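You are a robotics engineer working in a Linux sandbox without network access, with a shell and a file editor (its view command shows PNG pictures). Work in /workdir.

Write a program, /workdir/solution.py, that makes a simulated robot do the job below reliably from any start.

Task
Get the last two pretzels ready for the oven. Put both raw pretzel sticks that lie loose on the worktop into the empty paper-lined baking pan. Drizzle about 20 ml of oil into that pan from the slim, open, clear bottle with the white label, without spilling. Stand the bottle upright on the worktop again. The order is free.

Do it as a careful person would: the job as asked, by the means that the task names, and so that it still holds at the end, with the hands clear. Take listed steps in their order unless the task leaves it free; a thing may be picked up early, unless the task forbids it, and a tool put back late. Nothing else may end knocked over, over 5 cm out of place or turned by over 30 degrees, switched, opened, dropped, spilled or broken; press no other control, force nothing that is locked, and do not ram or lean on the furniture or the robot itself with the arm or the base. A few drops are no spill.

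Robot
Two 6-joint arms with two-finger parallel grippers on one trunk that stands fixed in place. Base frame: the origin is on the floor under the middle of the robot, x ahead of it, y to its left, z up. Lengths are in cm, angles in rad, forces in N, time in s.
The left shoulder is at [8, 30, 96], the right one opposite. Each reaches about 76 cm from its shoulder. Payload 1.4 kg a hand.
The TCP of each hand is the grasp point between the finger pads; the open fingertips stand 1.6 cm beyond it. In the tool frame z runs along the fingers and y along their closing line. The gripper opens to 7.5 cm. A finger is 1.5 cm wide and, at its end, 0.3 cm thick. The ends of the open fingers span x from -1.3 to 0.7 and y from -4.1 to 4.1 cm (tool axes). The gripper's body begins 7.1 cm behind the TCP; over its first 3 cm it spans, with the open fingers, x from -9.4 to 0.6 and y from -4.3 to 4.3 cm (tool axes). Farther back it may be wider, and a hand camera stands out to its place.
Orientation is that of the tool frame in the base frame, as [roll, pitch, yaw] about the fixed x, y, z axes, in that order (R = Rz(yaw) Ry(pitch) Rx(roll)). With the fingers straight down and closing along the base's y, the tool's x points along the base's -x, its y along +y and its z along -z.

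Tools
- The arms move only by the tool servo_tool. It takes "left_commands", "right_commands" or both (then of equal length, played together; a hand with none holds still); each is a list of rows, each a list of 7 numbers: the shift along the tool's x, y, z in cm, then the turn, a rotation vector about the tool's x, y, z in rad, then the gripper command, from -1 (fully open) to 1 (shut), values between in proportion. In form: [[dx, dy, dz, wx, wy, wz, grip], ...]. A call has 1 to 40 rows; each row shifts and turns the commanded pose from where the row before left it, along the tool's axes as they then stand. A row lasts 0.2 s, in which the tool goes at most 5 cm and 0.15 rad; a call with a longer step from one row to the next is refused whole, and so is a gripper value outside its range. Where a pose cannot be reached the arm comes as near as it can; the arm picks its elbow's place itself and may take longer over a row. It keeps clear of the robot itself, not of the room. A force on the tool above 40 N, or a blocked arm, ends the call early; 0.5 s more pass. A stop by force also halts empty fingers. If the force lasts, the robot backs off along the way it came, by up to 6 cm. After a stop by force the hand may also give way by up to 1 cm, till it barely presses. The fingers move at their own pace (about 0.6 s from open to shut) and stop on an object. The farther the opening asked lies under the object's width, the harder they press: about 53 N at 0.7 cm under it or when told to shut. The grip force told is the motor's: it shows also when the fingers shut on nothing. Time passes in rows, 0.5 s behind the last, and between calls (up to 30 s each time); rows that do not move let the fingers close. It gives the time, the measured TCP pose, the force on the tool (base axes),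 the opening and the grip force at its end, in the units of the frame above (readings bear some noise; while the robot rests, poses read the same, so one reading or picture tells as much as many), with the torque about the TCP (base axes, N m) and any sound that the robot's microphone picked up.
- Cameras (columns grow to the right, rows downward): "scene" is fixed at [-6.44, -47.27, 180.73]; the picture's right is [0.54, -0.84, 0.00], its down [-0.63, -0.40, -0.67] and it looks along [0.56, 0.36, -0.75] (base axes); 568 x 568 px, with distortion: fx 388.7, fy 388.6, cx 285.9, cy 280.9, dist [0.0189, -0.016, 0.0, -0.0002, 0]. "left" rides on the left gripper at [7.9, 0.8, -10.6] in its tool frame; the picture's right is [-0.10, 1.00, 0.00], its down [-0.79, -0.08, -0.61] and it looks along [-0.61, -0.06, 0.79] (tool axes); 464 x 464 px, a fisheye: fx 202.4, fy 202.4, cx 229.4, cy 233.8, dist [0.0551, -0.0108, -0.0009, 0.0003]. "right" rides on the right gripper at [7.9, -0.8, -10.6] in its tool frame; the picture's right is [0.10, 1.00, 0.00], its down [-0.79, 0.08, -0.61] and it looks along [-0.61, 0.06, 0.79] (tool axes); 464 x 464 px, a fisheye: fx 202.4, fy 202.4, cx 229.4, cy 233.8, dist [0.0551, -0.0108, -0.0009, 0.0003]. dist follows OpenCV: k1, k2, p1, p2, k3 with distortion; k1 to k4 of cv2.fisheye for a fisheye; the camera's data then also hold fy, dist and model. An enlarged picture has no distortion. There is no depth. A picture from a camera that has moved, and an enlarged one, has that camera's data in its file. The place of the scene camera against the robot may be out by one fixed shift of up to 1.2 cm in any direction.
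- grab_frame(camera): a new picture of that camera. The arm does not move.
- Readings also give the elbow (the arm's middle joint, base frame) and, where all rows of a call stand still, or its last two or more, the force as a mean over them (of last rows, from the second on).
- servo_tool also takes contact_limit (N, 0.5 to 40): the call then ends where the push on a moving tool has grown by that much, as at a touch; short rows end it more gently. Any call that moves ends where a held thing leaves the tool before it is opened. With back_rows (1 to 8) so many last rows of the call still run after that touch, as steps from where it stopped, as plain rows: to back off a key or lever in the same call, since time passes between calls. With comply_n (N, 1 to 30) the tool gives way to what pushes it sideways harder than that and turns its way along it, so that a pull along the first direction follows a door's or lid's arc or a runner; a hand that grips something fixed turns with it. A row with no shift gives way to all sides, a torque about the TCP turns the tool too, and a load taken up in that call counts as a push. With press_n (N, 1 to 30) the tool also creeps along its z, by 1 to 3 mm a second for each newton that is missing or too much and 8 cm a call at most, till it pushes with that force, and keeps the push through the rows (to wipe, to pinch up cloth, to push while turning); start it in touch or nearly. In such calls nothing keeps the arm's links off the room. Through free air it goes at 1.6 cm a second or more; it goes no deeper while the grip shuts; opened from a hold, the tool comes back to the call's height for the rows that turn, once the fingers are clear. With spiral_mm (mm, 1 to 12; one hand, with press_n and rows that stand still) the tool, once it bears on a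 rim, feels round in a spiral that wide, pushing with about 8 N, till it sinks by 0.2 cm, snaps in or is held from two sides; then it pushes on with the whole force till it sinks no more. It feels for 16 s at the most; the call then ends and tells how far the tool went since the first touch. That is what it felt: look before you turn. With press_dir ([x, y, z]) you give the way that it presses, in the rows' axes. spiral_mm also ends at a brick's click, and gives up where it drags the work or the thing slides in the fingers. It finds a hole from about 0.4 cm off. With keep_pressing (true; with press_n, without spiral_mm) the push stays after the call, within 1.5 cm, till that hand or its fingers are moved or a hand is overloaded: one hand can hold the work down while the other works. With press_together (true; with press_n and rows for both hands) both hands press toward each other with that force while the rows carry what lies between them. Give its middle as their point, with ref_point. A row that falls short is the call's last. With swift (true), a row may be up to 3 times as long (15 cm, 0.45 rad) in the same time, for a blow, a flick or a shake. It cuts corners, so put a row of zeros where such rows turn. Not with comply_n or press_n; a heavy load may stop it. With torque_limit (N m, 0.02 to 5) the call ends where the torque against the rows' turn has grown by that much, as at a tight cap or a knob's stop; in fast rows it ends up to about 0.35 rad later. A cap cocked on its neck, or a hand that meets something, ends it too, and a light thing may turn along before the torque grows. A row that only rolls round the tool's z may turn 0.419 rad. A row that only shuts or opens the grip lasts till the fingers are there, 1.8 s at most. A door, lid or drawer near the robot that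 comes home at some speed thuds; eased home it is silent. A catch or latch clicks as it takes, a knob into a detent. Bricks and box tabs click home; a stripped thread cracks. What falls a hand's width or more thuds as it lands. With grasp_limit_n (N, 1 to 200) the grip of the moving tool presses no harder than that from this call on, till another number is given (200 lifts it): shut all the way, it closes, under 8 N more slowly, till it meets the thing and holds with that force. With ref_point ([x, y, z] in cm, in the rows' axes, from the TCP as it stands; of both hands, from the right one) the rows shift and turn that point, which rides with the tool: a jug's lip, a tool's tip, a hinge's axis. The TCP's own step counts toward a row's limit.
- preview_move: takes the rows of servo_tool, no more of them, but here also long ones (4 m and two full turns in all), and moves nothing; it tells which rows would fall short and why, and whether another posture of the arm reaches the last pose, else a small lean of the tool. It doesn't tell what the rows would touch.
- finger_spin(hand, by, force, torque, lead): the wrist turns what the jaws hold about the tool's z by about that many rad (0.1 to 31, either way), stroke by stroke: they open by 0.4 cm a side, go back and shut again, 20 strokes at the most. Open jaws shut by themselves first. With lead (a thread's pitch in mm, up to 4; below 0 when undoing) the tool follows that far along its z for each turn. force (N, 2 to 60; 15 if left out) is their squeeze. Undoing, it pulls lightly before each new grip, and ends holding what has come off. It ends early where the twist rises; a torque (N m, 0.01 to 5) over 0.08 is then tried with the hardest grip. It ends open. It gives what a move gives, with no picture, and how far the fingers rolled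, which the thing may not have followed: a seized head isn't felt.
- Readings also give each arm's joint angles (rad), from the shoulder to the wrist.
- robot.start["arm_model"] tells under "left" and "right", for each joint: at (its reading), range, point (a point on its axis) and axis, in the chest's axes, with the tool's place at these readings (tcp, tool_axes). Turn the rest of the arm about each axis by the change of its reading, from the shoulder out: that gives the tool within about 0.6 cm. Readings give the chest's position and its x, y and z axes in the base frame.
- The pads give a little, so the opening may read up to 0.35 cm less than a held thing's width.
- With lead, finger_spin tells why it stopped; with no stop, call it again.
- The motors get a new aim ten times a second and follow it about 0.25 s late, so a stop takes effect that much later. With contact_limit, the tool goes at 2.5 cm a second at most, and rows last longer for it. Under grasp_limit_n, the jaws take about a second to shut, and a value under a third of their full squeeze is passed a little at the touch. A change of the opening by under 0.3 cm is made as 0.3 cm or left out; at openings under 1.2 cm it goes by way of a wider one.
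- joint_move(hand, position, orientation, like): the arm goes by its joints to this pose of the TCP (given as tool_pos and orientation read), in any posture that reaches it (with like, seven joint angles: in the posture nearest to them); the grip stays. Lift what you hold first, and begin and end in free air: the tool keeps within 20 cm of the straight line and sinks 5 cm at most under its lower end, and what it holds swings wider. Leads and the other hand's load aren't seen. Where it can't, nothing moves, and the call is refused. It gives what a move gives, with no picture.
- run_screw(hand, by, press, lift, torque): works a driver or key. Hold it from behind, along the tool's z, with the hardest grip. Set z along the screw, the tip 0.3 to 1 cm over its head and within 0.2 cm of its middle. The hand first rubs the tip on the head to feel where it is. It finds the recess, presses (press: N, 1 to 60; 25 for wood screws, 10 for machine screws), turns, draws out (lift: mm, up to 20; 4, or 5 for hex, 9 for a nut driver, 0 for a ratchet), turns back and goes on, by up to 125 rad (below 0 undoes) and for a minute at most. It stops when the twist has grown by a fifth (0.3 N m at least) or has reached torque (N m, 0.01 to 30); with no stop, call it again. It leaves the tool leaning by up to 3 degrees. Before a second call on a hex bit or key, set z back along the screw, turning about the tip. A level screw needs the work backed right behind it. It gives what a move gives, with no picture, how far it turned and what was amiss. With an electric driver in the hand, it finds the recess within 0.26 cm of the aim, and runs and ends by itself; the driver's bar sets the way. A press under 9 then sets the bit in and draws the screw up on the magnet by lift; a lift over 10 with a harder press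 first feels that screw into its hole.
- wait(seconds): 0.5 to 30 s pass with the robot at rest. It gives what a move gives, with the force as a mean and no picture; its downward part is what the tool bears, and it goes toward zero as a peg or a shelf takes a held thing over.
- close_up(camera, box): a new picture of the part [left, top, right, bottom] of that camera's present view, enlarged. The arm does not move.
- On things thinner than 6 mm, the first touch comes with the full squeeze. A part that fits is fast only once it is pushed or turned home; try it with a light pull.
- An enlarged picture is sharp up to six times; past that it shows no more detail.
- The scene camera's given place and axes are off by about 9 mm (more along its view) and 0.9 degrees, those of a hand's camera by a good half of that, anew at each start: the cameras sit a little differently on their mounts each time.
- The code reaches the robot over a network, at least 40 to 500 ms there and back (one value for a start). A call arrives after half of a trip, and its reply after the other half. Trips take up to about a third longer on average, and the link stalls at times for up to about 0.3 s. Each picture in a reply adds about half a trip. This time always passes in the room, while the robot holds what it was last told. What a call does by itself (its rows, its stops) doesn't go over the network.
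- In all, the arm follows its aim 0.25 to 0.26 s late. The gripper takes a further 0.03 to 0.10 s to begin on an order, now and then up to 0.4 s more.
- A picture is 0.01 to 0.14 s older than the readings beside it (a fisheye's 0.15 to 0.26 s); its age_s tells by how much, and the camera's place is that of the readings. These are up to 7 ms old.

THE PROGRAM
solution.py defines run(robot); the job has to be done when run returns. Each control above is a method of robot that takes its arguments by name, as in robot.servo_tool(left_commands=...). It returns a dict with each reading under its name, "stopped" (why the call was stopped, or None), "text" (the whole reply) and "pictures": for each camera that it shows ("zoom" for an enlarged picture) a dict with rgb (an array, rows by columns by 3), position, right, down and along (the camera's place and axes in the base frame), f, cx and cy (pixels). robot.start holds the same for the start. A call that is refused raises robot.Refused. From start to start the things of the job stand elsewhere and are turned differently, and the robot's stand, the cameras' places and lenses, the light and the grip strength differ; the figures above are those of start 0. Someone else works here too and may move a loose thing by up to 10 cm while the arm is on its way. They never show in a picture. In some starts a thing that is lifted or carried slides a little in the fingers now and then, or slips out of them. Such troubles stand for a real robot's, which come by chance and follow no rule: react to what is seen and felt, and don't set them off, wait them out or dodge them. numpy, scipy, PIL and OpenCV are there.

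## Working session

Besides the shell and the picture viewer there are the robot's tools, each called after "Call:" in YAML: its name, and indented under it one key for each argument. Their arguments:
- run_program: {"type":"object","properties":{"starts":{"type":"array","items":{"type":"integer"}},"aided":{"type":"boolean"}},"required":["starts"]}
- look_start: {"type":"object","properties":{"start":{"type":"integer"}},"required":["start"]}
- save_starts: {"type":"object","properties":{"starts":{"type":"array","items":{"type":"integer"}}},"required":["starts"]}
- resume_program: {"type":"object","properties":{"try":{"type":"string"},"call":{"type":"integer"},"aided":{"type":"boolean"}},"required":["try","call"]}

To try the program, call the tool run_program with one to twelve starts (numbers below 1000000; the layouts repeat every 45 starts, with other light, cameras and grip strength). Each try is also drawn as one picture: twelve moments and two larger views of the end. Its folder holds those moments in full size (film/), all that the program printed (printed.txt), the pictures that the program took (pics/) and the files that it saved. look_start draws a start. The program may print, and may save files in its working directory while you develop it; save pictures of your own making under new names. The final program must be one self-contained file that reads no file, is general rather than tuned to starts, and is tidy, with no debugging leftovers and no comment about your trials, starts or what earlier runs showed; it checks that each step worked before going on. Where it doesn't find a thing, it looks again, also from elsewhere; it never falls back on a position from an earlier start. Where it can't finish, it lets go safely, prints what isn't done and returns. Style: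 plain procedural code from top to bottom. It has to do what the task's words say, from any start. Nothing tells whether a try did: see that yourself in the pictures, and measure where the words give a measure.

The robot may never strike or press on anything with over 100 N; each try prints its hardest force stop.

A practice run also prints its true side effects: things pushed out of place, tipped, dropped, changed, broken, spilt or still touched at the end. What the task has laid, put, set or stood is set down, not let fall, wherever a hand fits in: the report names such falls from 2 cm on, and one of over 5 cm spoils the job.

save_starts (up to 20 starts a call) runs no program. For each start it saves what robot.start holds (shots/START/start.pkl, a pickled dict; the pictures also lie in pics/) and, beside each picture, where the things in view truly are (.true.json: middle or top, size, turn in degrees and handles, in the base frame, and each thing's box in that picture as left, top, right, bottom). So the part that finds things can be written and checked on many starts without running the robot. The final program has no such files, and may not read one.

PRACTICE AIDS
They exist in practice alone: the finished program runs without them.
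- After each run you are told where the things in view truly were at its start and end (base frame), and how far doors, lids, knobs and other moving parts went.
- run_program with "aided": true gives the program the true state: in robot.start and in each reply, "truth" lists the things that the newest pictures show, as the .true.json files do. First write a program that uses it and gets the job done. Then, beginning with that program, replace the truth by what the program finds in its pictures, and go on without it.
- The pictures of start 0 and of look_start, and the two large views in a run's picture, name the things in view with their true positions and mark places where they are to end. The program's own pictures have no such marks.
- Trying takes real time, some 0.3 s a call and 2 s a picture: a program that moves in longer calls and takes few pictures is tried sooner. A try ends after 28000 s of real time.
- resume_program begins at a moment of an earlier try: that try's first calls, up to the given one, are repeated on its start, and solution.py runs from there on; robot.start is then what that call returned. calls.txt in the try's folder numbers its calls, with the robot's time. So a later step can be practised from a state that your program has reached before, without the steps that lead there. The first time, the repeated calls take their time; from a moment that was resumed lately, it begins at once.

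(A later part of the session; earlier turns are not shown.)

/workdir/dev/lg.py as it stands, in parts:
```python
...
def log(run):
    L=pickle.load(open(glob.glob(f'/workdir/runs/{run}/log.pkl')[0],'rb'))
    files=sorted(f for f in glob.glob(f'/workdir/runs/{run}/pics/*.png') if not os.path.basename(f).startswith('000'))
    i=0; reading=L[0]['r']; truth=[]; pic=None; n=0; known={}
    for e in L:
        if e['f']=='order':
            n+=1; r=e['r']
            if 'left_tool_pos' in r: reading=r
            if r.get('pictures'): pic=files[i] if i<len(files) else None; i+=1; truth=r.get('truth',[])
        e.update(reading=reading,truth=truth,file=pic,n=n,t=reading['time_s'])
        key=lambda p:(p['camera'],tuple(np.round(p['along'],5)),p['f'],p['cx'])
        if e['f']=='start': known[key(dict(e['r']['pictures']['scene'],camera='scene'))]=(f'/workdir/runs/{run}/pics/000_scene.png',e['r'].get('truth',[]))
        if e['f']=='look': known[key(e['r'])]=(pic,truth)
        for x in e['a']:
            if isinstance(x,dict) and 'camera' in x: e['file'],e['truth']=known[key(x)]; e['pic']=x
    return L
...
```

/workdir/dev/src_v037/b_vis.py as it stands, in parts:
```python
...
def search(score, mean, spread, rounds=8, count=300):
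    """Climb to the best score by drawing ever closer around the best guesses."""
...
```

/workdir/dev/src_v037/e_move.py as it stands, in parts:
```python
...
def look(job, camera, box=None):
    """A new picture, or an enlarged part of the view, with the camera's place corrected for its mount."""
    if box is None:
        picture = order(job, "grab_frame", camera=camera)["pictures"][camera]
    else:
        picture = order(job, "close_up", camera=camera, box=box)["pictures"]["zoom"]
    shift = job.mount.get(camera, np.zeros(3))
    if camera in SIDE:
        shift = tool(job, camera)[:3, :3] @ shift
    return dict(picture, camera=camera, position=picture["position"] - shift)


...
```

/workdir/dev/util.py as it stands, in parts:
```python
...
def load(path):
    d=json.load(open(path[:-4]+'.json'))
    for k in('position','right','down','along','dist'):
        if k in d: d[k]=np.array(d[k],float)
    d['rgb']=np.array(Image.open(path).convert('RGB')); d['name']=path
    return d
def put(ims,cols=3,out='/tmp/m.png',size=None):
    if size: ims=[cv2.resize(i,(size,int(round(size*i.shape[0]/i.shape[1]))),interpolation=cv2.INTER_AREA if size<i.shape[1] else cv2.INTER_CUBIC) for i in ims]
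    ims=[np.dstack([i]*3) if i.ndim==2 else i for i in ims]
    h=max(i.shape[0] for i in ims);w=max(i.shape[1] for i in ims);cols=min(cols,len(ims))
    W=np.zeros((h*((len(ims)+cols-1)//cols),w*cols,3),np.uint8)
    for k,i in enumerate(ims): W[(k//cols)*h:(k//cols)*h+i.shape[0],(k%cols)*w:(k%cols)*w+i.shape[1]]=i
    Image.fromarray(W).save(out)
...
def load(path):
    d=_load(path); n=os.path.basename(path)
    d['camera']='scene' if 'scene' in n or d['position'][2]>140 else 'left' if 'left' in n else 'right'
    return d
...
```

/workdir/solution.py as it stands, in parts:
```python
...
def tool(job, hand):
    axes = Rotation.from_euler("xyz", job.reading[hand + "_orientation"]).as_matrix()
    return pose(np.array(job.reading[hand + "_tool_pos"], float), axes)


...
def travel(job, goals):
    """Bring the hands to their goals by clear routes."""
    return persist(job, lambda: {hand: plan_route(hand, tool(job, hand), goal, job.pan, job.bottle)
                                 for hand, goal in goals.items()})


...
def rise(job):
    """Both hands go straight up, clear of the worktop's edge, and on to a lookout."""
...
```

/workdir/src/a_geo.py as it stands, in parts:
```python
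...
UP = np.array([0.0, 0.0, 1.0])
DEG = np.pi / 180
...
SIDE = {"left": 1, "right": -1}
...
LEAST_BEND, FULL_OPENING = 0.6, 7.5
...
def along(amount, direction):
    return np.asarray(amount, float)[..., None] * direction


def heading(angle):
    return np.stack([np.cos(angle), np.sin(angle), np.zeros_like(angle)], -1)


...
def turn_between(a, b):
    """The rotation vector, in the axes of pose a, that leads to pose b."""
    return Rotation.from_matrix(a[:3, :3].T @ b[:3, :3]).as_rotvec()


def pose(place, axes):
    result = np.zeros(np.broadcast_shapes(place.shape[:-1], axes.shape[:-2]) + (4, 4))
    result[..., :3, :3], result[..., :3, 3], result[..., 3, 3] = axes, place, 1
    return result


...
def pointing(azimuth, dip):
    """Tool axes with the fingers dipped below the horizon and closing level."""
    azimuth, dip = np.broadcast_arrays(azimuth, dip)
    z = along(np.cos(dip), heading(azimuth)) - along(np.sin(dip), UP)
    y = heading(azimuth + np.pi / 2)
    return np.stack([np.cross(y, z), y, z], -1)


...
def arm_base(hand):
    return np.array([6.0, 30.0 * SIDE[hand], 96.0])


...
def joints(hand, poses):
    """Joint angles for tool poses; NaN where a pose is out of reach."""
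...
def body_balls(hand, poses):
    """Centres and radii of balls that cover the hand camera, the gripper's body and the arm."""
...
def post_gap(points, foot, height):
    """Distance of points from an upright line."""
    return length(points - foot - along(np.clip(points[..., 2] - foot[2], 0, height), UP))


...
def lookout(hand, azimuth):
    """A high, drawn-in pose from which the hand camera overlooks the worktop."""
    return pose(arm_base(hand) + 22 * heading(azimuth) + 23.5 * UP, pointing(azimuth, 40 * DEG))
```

```bash
ls /workdir/runs/041_start4234/film/
```

```text
00_0s.png
01_18s.png
02_39s.png
03_63s.png
04_93s.png
05_121s.png
06_141s.png
07_169s.png
08_206s.png
09_237s.png
10_290s.png
11_344s.png
```

```bash
cd /workdir/dev; python3 - <<'E'
from lg import *
out=[]
for f in sorted(glob.glob('/workdir/runs/*/log.pkl')):
    try: L=pickle.load(open(f,'rb'))
    except Exception as x: continue
    run=f.split('/')[-2]; s=int(run.split('start')[-1]); best=None; hits=[]
    for e in L:
        if not isinstance(e,dict) or e.get('f')!='order' or 'text' not in e['r'] or 'right_joint angles' not in e['r']: continue
        r=e['r']
        for h in SIDE:
            q=r[h+'_joint angles']
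            if best is None or q[1]<best[1][1]: best=(h,q,r[h+'_elbow'],r[h+'_tool_pos'])
            if any(l.startswith(h+' hand') and "would meet" in l for l in r['text'].split('\n')): hits.append((h,q,r[h+'_elbow'],r[h+'_tool_pos']))
    if best and (hits or best[1][1]<-0.9):
        b=hits[0] if hits else best
        print(run,'L%d'%(s%45),'HIT%d'%len(hits) if hits else 'ok  ',b[0],np.round(b[1],2).tolist(),np.round(b[2]),np.round(b[3],1))
E
```

```text
012_start58 L13 ok   right [0.0, -1.11, 0.0, 2.59, 0.44, 1.57, 0.0] [-16. -30. 108.] [ 29.3 -30.  103.6]
015_start58 L13 ok   right [-0.04, -1.14, 0.0, 2.62, 0.34, 1.59, -0.07] [-16. -29. 107.] [ 30.1 -31.4 105.1]
016_start58 L13 ok   right [0.05, -1.09, 0.0, 2.62, 0.34, 1.67, -0.05] [-15. -31. 108.] [ 30.4 -30.7 104.2]
016_start96 L6 ok   right [-0.09, -0.9, 0.0, 2.55, 0.26, 1.55, -0.01] [-13. -28. 112.] [ 33.2 -32.3 104. ]
017_start58 L13 ok   right [-0.01, -1.12, 0.0, 2.62, 0.31, 1.62, -0.05] [-16. -30. 108.] [ 30.5 -31.3 105.4]
017_start67 L22 ok   right [0.07, -1.1, 0.0, 2.63, 0.33, 1.63, -0.0] [-15. -32. 108.] [ 30.4 -29.2 103.9]
022_start67 L22 ok   right [-0.32, -0.98, 0.0, 2.54, 0.37, 1.09, -0.21] [-13. -24. 111.] [ 31.1 -31.2 105. ]
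022_start94 L4 ok   right [-0.78, -1.17, 0.0, 2.48, 0.8, 0.54, -0.48] [-10. -14. 106.] [ 24.5 -29.7 105.7]
030_start67 L22 ok   right [0.03, -1.08, 0.0, 2.59, 0.39, 1.57, 0.0] [-15. -30. 108.] [ 30.1 -29.4 103.9]
031_start141 L6 ok   right [0.02, -0.9, 0.0, 2.61, 0.17, 1.7, -0.03] [-13. -30. 112.] [ 33.8 -31.8 103.4]
032_start141 L6 ok   right [-0.01, -0.91, 0.0, 2.62, 0.18, 1.65, -0.02] [-13. -30. 112.] [ 33.7 -31.9 103. ]
033_start231 L6 ok   right [-0.09, -0.92, 0.0, 2.56, 0.27, 1.58, -0.0] [-13. -28. 112.] [ 32.8 -32.5 103.9]
035_start321 L6 ok   right [-0.07, -0.91, 0.0, 2.55, 0.28, 1.58, -0.0] [-13. -29. 112.] [ 33.1 -32.1 104.2]
035_start67 L22 ok   right [-0.32, -1.03, 0.0, 2.57, 0.34, 1.1, -0.2] [-14. -23. 110.] [ 30.8 -31.1 105.2]
041_start4234 L4 HIT112 right [0.18, -1.19, 0.0, 2.53, 0.6, 1.57, 0.0] [-16. -34. 106.] [ 26.4 -26.2 104.5]
```

View /workdir/runs/041_start4234/film/07_169s.png

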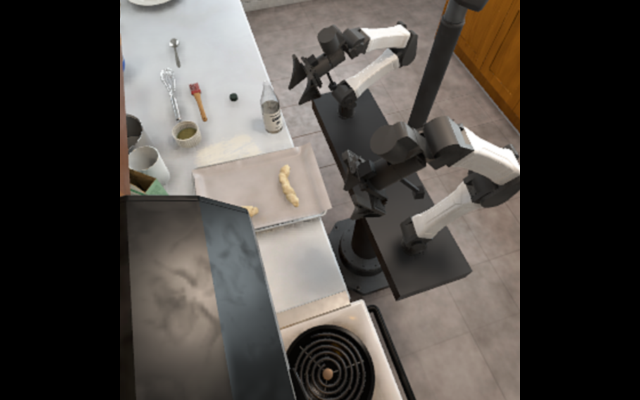

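```bash
cd /workdir; cat > dev/probe.py <<'E'


def run(robot):
    import pickle, re
    job = SimpleNamespace(robot=robot, reading=robot.start, opening=dict.fromkeys(SIDE, FULL_OPENING), mount={}, pan=None, bottle=None)
    rise(job)
    hand = "right"; out = []
    for az in (0, 25):
      travel(job, {hand: lookout(hand, az * DEG)})
      for dip in ((5, 20, 40) if az == 0 else (20,)):
        for skew in (0, 15, 30, 45, -30):
            for r in (16, 18, 20, 22, 24, 26):
                zs = np.arange(113, 96, -0.75)
                P = pose(arm_base(hand) * [1, 1, 0] + r * heading(np.array(az * DEG)) + along(zs, UP), pointing(np.array((az + skew) * DEG), np.array(dip * DEG)))
                path = [tool(job, hand), *P]
                rows = [np.hstack([(b - a)[:3, 3] @ a[:3, :3], turn_between(a, b), -1]).tolist() for a, b in zip(path, path[1:])]
                try: t = robot.preview_move(right_commands=rows)["text"]
                except robot.Refused as x: t = "refused " + str(x)
                out.append((az, dip, skew, r, P, t))
    pickle.dump(out, open("probe.pkl", "wb"))
    print(out[8][-1][:600])
E
cat src/*.py dev/probe.py > solution.py; grep -n "^def pointing" -A8 src/a_geo.py; grep -n "^def lookout" -A6 src/*.py | cut -d- -f3-
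```

```text
104:def pointing(azimuth, dip):
105-    """Tool axes with the fingers dipped below the horizon and closing level."""
106-    azimuth, dip = np.broadcast_arrays(azimuth, dip)
107-    z = along(np.cos(dip), heading(azimuth)) - along(np.sin(dip), UP)
108-    y = heading(azimuth + np.pi / 2)
109-    return np.stack([np.cross(y, z), y, z], -1)
110-
111-
112-def in_pan_axes(pan, points):
src/a_geo.py:227:def lookout(hand, azimuth):
    """A high, drawn-in pose from which the hand camera overlooks the worktop."""
    return pose(arm_base(hand) + 22 * heading(azimuth) + 23.5 * UP, pointing(azimuth, 40 * DEG))
```

Call:
run_program:
  starts: [4234]
  aided: true

```text
start 4234: the program ran to its end; ended at 17 s after 123 calls; force stops 0; side effects: none; picture: runs/042_start4234/film.png
truly, at the start (base frame, cm): pretzel stick middle [39.2, 25.9, 92.8]; baking pan middle [47.9, -0.1, 92.7], turned 87.0 degrees; pretzel stick middle [48.7, 23.7, 92.9]; oil bottle middle [36.1, -25.7, 102.1], turned -151.0 degrees; worktop top [64.0, -54.0, 91.8], turned -90.0 degrees; oil bottle cap middle [47.0, -45.0, 92.5], turned -90.0 degrees; gap cover strip middle [55.1, 40.2, 91.2], turned -90.0 degrees; parchment sheet middle [47.3, -0.6, 92.7], its own corners [[66.9, -14.9, 94.1], [68.0, 11.7, 93.9], [27.9, 13.8, 94.0], [26.5, -12.9, 94.6]], 100% lying open; utensil drawer middle [52.4, 15.6, 77.0], slid to 0.0 (shut 0.0, open 40.0); pastry brush middle [60.0, -47.0, 92.4], turned -86.0 degrees; cutlery drawer middle [52.5, -32.2, 77.0], slid to 0.0 (shut 0.0, open 40.0)
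truly, at the end (base frame, cm): pretzel stick middle [39.2, 25.9, 92.8]; baking pan middle [47.9, -0.1, 92.7], turned 87.0 degrees; pretzel stick middle [48.7, 23.7, 92.9]; oil bottle middle [36.1, -25.7, 102.1], turned -151.0 degrees; worktop top [64.0, -54.0, 91.8], turned -90.0 degrees; parchment sheet middle [47.3, -0.6, 92.7], its own corners [[66.9, -14.9, 94.1], [68.0, 11.7, 93.9], [27.9, 13.8, 94.0], [26.5, -12.9, 94.6]], 100% lying open; gap cover strip middle [55.1, 40.2, 91.2], turned -90.0 degrees; oil bottle cap middle [47.0, -45.0, 92.5], turned -90.0 degrees
truly, parts that move: utensil drawer slides from 0 (shut) to 400 (open) mm: 0 at the start, 0 to 0 on the way, 0 at the end; cutlery drawer slides from 0 (shut) to 400 (open) mm: 0 at the start, 0 to 0 on the way, 0 at the end
right hand would fall short: row 20, 21, 22, 23 (row 20: joint 2 at its end (1 is at the shoulder); short by 0.5 cm and 0.0 rad; no clear posture reaches the last pose from here; it does with the tool turned by [-0.07, 0.244, 0.0] rad about the base axes)
```

```bash
cd /workdir/dev; python3 - <<'E'
from lg import *
import re
O=pickle.load(open(glob.glob('/workdir/runs/042_start4234/**/probe.pkl',recursive=True)[0],'rb'))
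line={}
for az,dip,skew,r,P,t in O:
    m=re.search(r'\(row (\d+): ([^;]*);',t)
    if not m: s='  ok          '
    else:
        i=int(m.group(1))-1; T=P[i]; q=joints('right',T)
        balls,radii=body_balls('right',T)
        g=(post_gap(balls[:11],arm_base('right'),6)-radii[:11])
        s='%5.1f %s %s'%(T[2,3],'B' if 'body' in m.group(2) else m.group(2)[:1]+m.group(2)[6:7],'s%.2f g%.0f'%(q[1],g.min()))
    line.setdefault((az,dip,skew),[]).append(s)
for k,v in line.items(): print(k,' | '.join(v))
print(set(re.search(r'\(row (\d+): ([^;]*);',o[-1]).group(2) for o in O if re.search(r'\(row (\d+): ([^;]*);',o[-1])))
E
```

```text
(0, 5, 0) 109.2 B s-0.83 g3 | 108.5 B s-1.49 g5 | 106.2 B s-1.48 g6 |  99.5 j2 s-1.61 g2 |  97.2 j3 s-1.48 g3 |  97.2 j3 s-1.23 g5
(0, 5, 15) 113.0 j4 s-0.64 g6 | 106.2 B s-1.34 g6 |  98.8 j2 s-1.58 g2 |  96.5 j3 s-1.51 g3 |  96.5 j3 s-1.28 g4 |  96.5 j3 s-1.03 g6
(0, 5, 30) 113.0 j4 s-0.46 g8 | 113.0 j4 s-0.50 g10 |   ok           |   ok           |   ok           |   ok          
(0, 5, 45) 113.0 j4 s-0.29 g11 | 113.0 j4 s-0.27 g12 | 113.0 j4 s-0.25 g14 | 112.2 j4 s-0.30 g15 |   ok           |   ok          
(0, 5, -30) 113.0 j4 s-0.46 g7 | 113.0 j4 s-0.50 g8 |   ok           |   ok           |   ok           |   ok          
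(0, 20, 0) 105.5 B s-1.38 g2 | 105.5 B s-1.30 g4 | 104.0 B s-1.26 g6 | 101.0 B s-1.23 g7 |   ok           |   ok          
(0, 20, 15) 104.8 B s-1.12 g4 | 104.0 B s-1.20 g5 | 101.8 B s-1.20 g7 |   ok           |   ok           |   ok          
(0, 20, 30) 113.0 j4 s-0.60 g10 |   ok           |   ok           |   ok           |   ok           |   ok          
(0, 20, 45) 113.0 j4 s-0.38 g12 | 113.0 j4 s-0.40 g14 | 113.0 j4 s-0.42 g15 |   ok           |   ok           |   ok          
(0, 20, -30) 113.0 j4 s-0.60 g8 | 101.0 B s-0.88 g7 |   ok           |   ok           |   ok           |   ok          
(0, 40, 0) 101.0 B s-1.11 g1 | 100.2 B s-1.05 g3 |  99.5 B s-0.97 g5 |  97.2 B s-0.90 g7 |   ok           |   ok          
(0, 40, 15)  98.8 B s-1.09 g4 |  98.0 B s-1.02 g5 |   ok           |   ok           |   ok           |   ok          
(0, 40, 30)   ok           |   ok           |   ok           |   ok           |   ok           |   ok          
(0, 40, 45) 113.0 j4 s-0.47 g15 | 113.0 j4 s-0.45 g16 | 113.0 j4 s-0.41 g17 |   ok           |   ok           |   ok          
(0, 40, -30)  97.2 B s-0.92 g5 |   ok           |   ok           |   ok           |   ok           |   ok          
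(25, 20, 0) 105.5 B s-1.38 g2 | 105.5 B s-1.30 g4 | 104.0 B s-1.26 g6 | 101.0 B s-1.23 g7 |   ok           |   ok          
(25, 20, 15) 104.8 B s-1.12 g4 | 104.0 B s-1.20 g5 | 101.8 B s-1.20 g7 |   ok           |   ok           |   ok          
(25, 20, 30) 113.0 j4 s-0.60 g10 |   ok           |   ok           |   ok           |   ok           |   ok          
(25, 20, 45) 113.0 j4 s-0.38 g12 | 113.0 j4 s-0.40 g14 | 113.0 j4 s-0.42 g15 |   ok           |   ok           |   ok          
(25, 20, -30) 113.0 j4 s-0.60 g8 | 101.0 B s-0.88 g7 |   ok           |   ok           |   ok           |   ok          
{"the arm would meet the robot's body", 'joint 4 at its end (1 is at the shoulder)', 'joint 3 at its end (1 is at the shoulder)', 'joint 2 at its end (1 is at the shoulder)'}
```

```bash
cd /workdir/dev; cat > gz.py <<'E'
from lg import *
d='/workdir/runs/'+sys.argv[1]
C=[l.split() for l in open(d+'/calls.txt')]
ns=[int(C[i][0]) for i in range(1,len(C)) if C[i][3]=='close_up' and C[i-1][3]=='wait']
ims=[]
for n in ns:
    f=glob.glob(d+'/pics/%03d_zoom.png'%(n+1)) 
    im=np.array(Image.open(f[0]).convert('RGB')); im=cv2.resize(im,(230,230),interpolation=cv2.INTER_AREA); cv2.putText(im,str(n+1),(5,20),0,.6,(255,0,255),2); ims.append(im)
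put(ims,7)
E
python3 gz.py 040_start7727; grep -n "^def guess_flows" -B3 -A62 ../src/*.py | cut -d- -f3- | cut -c1-125
```

```text
    return np.interp(volume, kept, tilts)


../src/c_bot.py:232:def guess_flows(volume, poured, count=2000):
    """Guesses of the tilt at which the flow sets in, of how fast it grows, and of the gauge's zero."""
    random = np.random.default_rng(0)
    return SimpleNamespace(random=random, rise=(brim_tilt(volume - 20) - brim_tilt(volume)) / 20,
                           onset=brim_tilt(volume) + (0.1 + 0.9 * random.standard_t(4, count)) * DEG,
                           gain=1.4 * random.lognormal(0, 0.5, count), zero=random.normal(poured, 0.7, count),
                           poured=np.full(count, float(poured)))


def portion(flows, tilts):
    """What runs over the lip in the time of one portion, for each guess."""
    amount = 0.0
    for _ in range(15):
        head = np.maximum(0, tilts - flows.onset - flows.rise * amount) / DEG
        amount = amount + np.minimum(flows.gain * head ** 2.2 * PORTION_TIME / 15, 8 * head)
    return amount


def next_tilt(flows):
    """The steepest tilt that is unlikely to give much more than half of the oil that is missing."""
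    shaky = flows.random.normal(0, TILT_NOISE, len(flows.onset))
    tilts = np.minimum(np.median(flows.onset) + np.arange(-2, 3, 0.1) * DEG, MOST_TILT)
    most = np.percentile(portion(flows, tilts[:, None] + shaky), 90, axis=1)
    return tilts[np.searchsorted(most[1:], (OIL_WANTED - flows.poured.mean()) / 2 + 1.5)]


def note_portion(flows, tilt, gone):
    """Count a portion in, and keep the guesses that agree with what the gauge finds gone, if it was read."""
    count = len(flows.onset)
    amount = portion(flows, flows.random.normal(tilt, TILT_NOISE, count))
    flows.poured = flows.poured + amount
    flows.onset = flows.onset + flows.rise * amount + flows.random.normal(0, 0.6 * TILT_NOISE, count)
    if gone is not None:
        weights = (1 + ((flows.poured - flows.zero - gone) / 2.5) ** 2) ** -3.5
        kept = flows.random.choice(count, count, p=weights / weights.sum())
        flows.onset, flows.gain, flows.zero, flows.poured = (
            each[kept] for each in (flows.onset, flows.gain, flows.zero, flows.poured))Traceback (most recent call last):
  File "/workdir/dev/gz.py", line 8, in <module>
    im=np.array(Image.open(f[0]).convert('RGB')); im=cv2.resize(im,(230,230),interpolation=cv2.INTER_AREA); cv2.putText(im,str(n+1),(5,20),0,.6,(255,0,255),2); ims.append(im)
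                           ~^^^
IndexError: list index out of range
```

View /tmp/m.png

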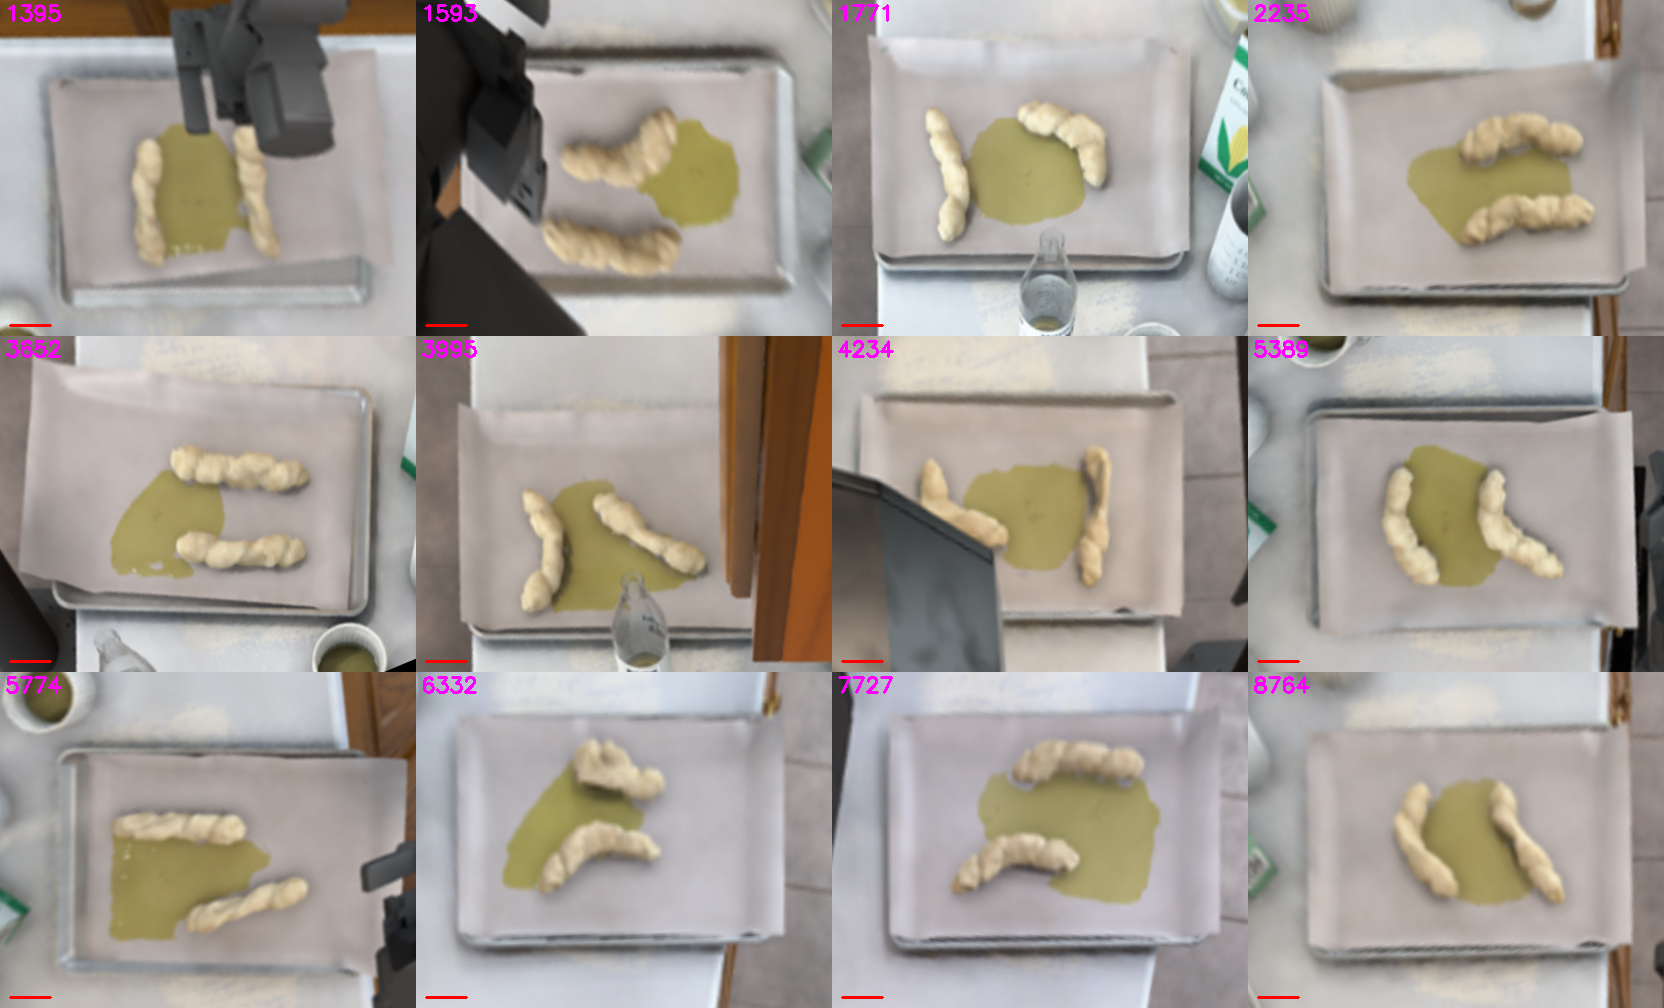

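```bash
cd /workdir/dev; cat > gz.py <<'E'
from lg import *
d='/workdir/runs/'+sys.argv[1]
C=[l.split() for l in open(d+'/calls.txt')]
files=sorted(f for f in glob.glob(d+'/pics/*.png') if not os.path.basename(f).startswith('000'))
shots=[i for i in range(len(C)) if C[i][3] in('close_up','grab_frame')]
assert len(files)==len(shots),(len(files),len(shots))
ims=[]
for i,f in zip(shots,files):
    if C[i-1][3]!='wait': continue
    im=np.array(Image.open(f).convert('RGB')); im=cv2.resize(im,(230,230),interpolation=cv2.INTER_AREA); cv2.putText(im,os.path.basename(f)[:3],(5,20),0,.6,(255,0,255),2); ims.append(im)
put(ims,7)
E
python3 gz.py 040_start7727
```

```text
(no output)
```

View /tmp/m.png

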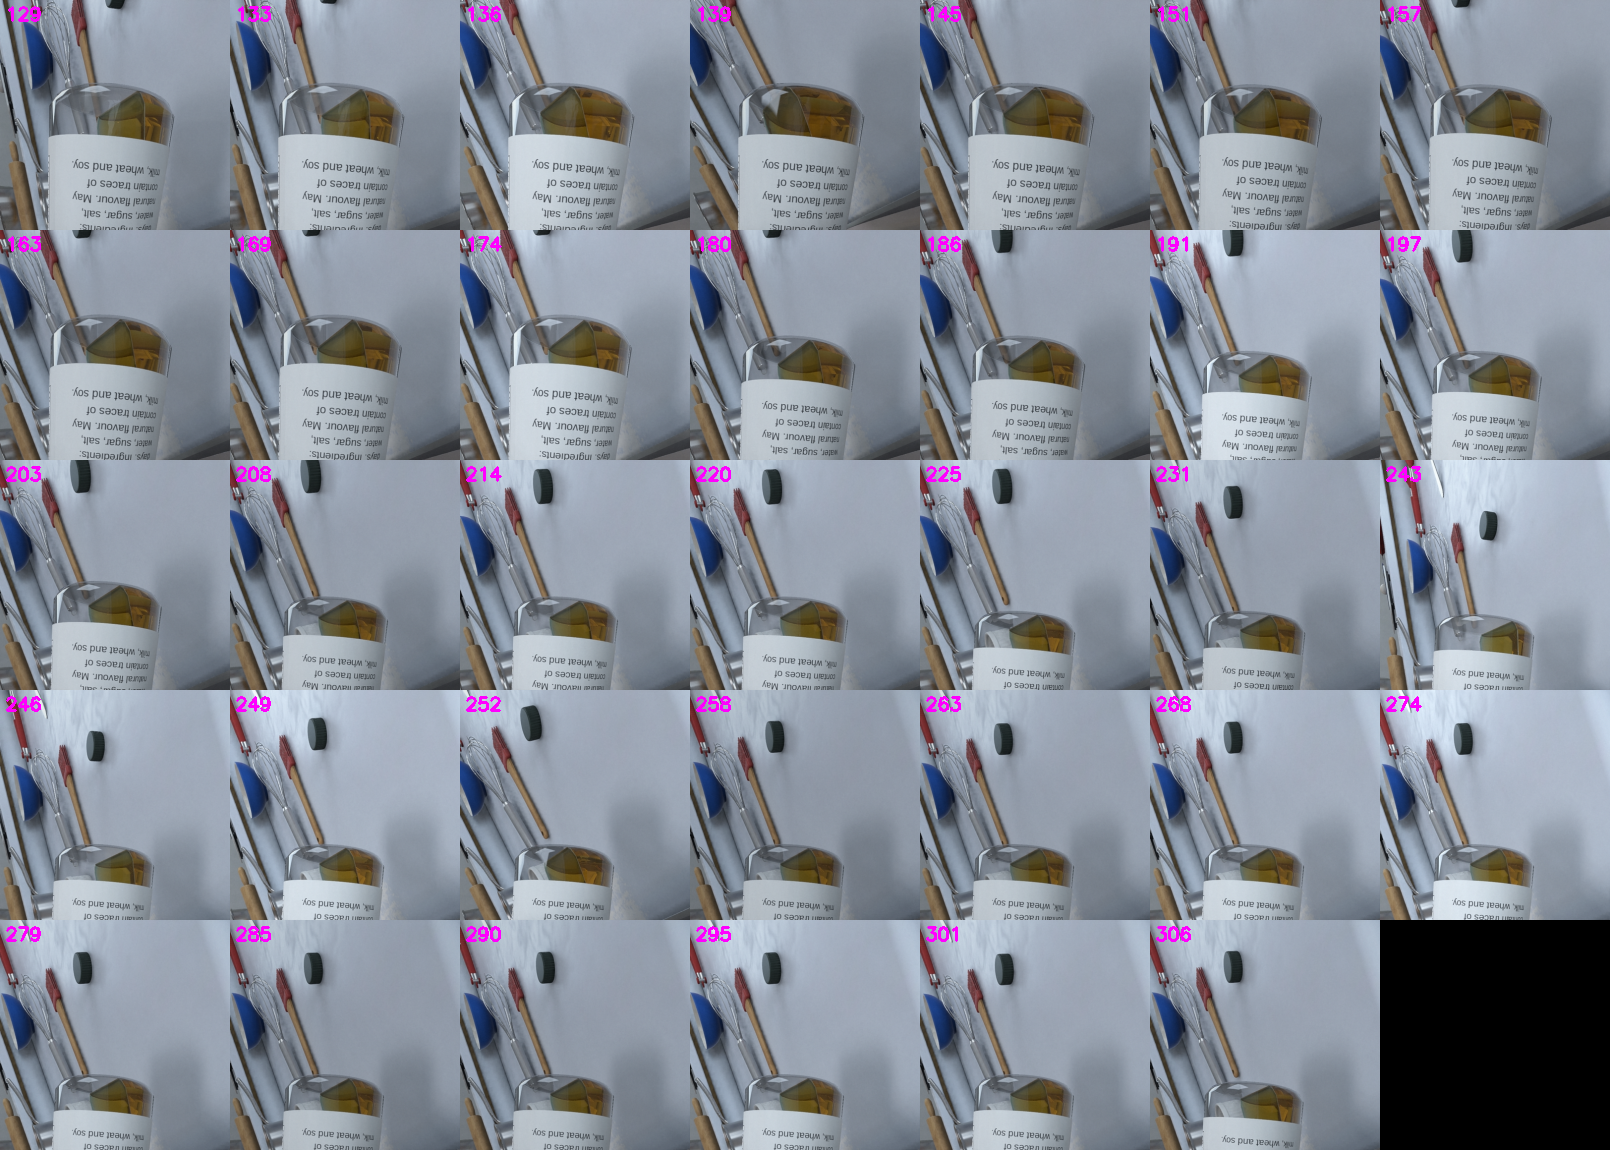

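```bash
cd /workdir; sed -n '/^def follow_label/,/^def brim_tilt/p' src/c_bot.py
```

```text
def follow_label(picture, bottle, earlier):
    """The bottle's pose, put right if it has slid in the fingers since the earlier picture and pose; None if lost."""
    pivot, spread = pose(3.5 * UP, np.eye(3)), np.array([0.5, 0.5, 0.06, 0.1])

    def moved(g):
        slide = pose(np.insert(g[:, :2], 1, 0, axis=1), turn(np.insert(g[:, 2:], 0, 0, axis=1)))
        return bottle @ pivot @ slide @ np.linalg.inv(pivot)

    def likeness(blur):
        read, wanted = label_reader(picture, blur), label_reader(earlier[0], blur)(earlier[1][None])[0]
        return lambda g: read(moved(g)) @ wanted - 0.005 * dot(g / spread, g / spread)

    fine = likeness(1.2)
    if fine(np.zeros((1, 4)))[0] > 0.75:
        return bottle
    middling, found = likeness(3), []
    for blur in (4, 7, 11):
        guess, _ = search(likeness(blur), np.zeros(4), spread, 5, 300)
        guess, _ = search(middling, guess, 0.35 * spread, 5, 150)
        found.append(search(fine, guess, 0.1 * spread, 6, 120))
    guess, match = max(found, key=lambda fit: fit[1])
    return moved(guess[None])[0] if match > 0.55 else None


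def on_worktop(picture, foot):
    """The place on the worktop that has this point's bearing and distance from the camera."""
    eye = picture["position"]
    reach = np.sqrt(max(length(foot - eye) ** 2 - (eye[2] - WORKTOP) ** 2, 0))
    return np.append(eye[:2], WORKTOP) + reach * heading(bearing(foot - eye))


def mount_error(picture, gripper):
    """Where the fully open fingers appear against where they are, in tool axes, and the match."""
    image = log_colours(picture, 0.7)
    s = np.linspace(0, 1, 8)[:, None]
    inner = (1 - s) * [-1.3, 3.75, 0.4] + s * [-3.6, 3.75, -2.6]
    outer = (1 - s) * [0.65, 4.84, -2.1] + s * [0.65, 5.85, -4.4]
    tip = (1 - s[::2]) * [0.65, 4.25, 0.0] + s[::2] * [0.65, 4.7, -1.7]
    edge = np.concatenate([inner, outer, tip])
    outward = np.array([[0, -1, 0]] * 8 + [[0, 1, 0]] * 12)
    edge, outward = (np.concatenate([a, a * [1, -1, 1]]) for a in (edge, outward))

    def score(shift, gap):
        beside, finger = (sample(picture, image, carried(gripper, edge + shift[:, None] + d * outward))[0]
                          for d in (gap, -gap))
        return np.tanh((beside - finger).max(-1) / 0.5).mean(1) - 0.01 * dot(shift, shift)

    shift, _ = search(lambda g: score(g, 0.25), np.zeros(3), [0.5] * 3, 5, 200)
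    return search(lambda g: score(g, 0.08), shift, [0.2] * 3, 5, 200)


# ---------------------------------------------------------------- gauging the oil

def volume_below(tilt, level):
    """What the tilted bottle holds below a level, which is counted from the middle of its foot."""
    height = np.linspace(BORE_AT[0], BOTTLE_HEIGHT, 300)
    radius = np.interp(height, BORE_AT, BORE)
    depth = np.clip((level - height * np.cos(tilt)) / (radius * np.sin(tilt)), -1, 1)
    return float((radius ** 2 * (np.arccos(-depth) + depth * np.sqrt(1 - depth ** 2))).mean() * np.ptp(height))


def shore(axis, up, level, height, side):
    """Points where the oil's surface meets the wall, at a height of the bottle and on one side of it."""
    upright = up @ axis
    across = up - upright * axis
    above = (level - height * upright) / length(across)
    half = np.sqrt(np.maximum(np.interp(height, BORE_AT, BORE) ** 2 - above ** 2, 0))
    return along(height, axis) + along(above, unit(across)) + along(side * half, np.cross(axis, unit(across)))


def oil_level(picture, foot, axis, up):
    """The level over the foot at which a pale line or a step parts the surface from the amber oil; and the match."""
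    image = log_colours(picture, 0.7)
    tint = yellow(image) - np.median(yellow(image)[image[..., 2] > np.percentile(image[..., 2], 70)])
    layers = np.dstack([image[..., 2] - tint, tint, image[..., 0] - image[..., 1], image[..., 0]])
    near = np.sign((picture["position"] - foot) @ np.cross(axis, up))
    level, slope = combinations(np.arange(-1.2, 2.3, 0.0125), np.arange(-0.06, 0.061, 0.02))
    height = np.linspace(0.4, 1.65, 26)
    line = level[:, None] + slope[:, None] * (height - 1)
    above, on, below, deep = (sample(picture, layers, foot + shore(axis, up, line + d, height, near))[0]
                              for d in (0.06, 0, -0.06, -0.25))
    pale = np.tanh(np.maximum(0, on - np.maximum(above, below))[..., 0] / 0.15)
    redder = np.tanh((below - above)[..., 2] / 0.1)
    step = np.tanh(np.abs(below - above)[..., 3] / 0.2)
    amber = np.clip(np.maximum(below, deep)[..., 1] / 0.25, 0, 1)
    scores = ((pale + redder + step) * amber).sum(1) / np.maximum(amber.sum(1), 0.65 * len(height)) / 3
    weights = np.exp((scores - scores.max()) / 0.03) * (np.abs(level - level[scores.argmax()]) < 0.1)
    return np.average(level, weights=weights), scores.max()


def brim_tilt(volume):
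```

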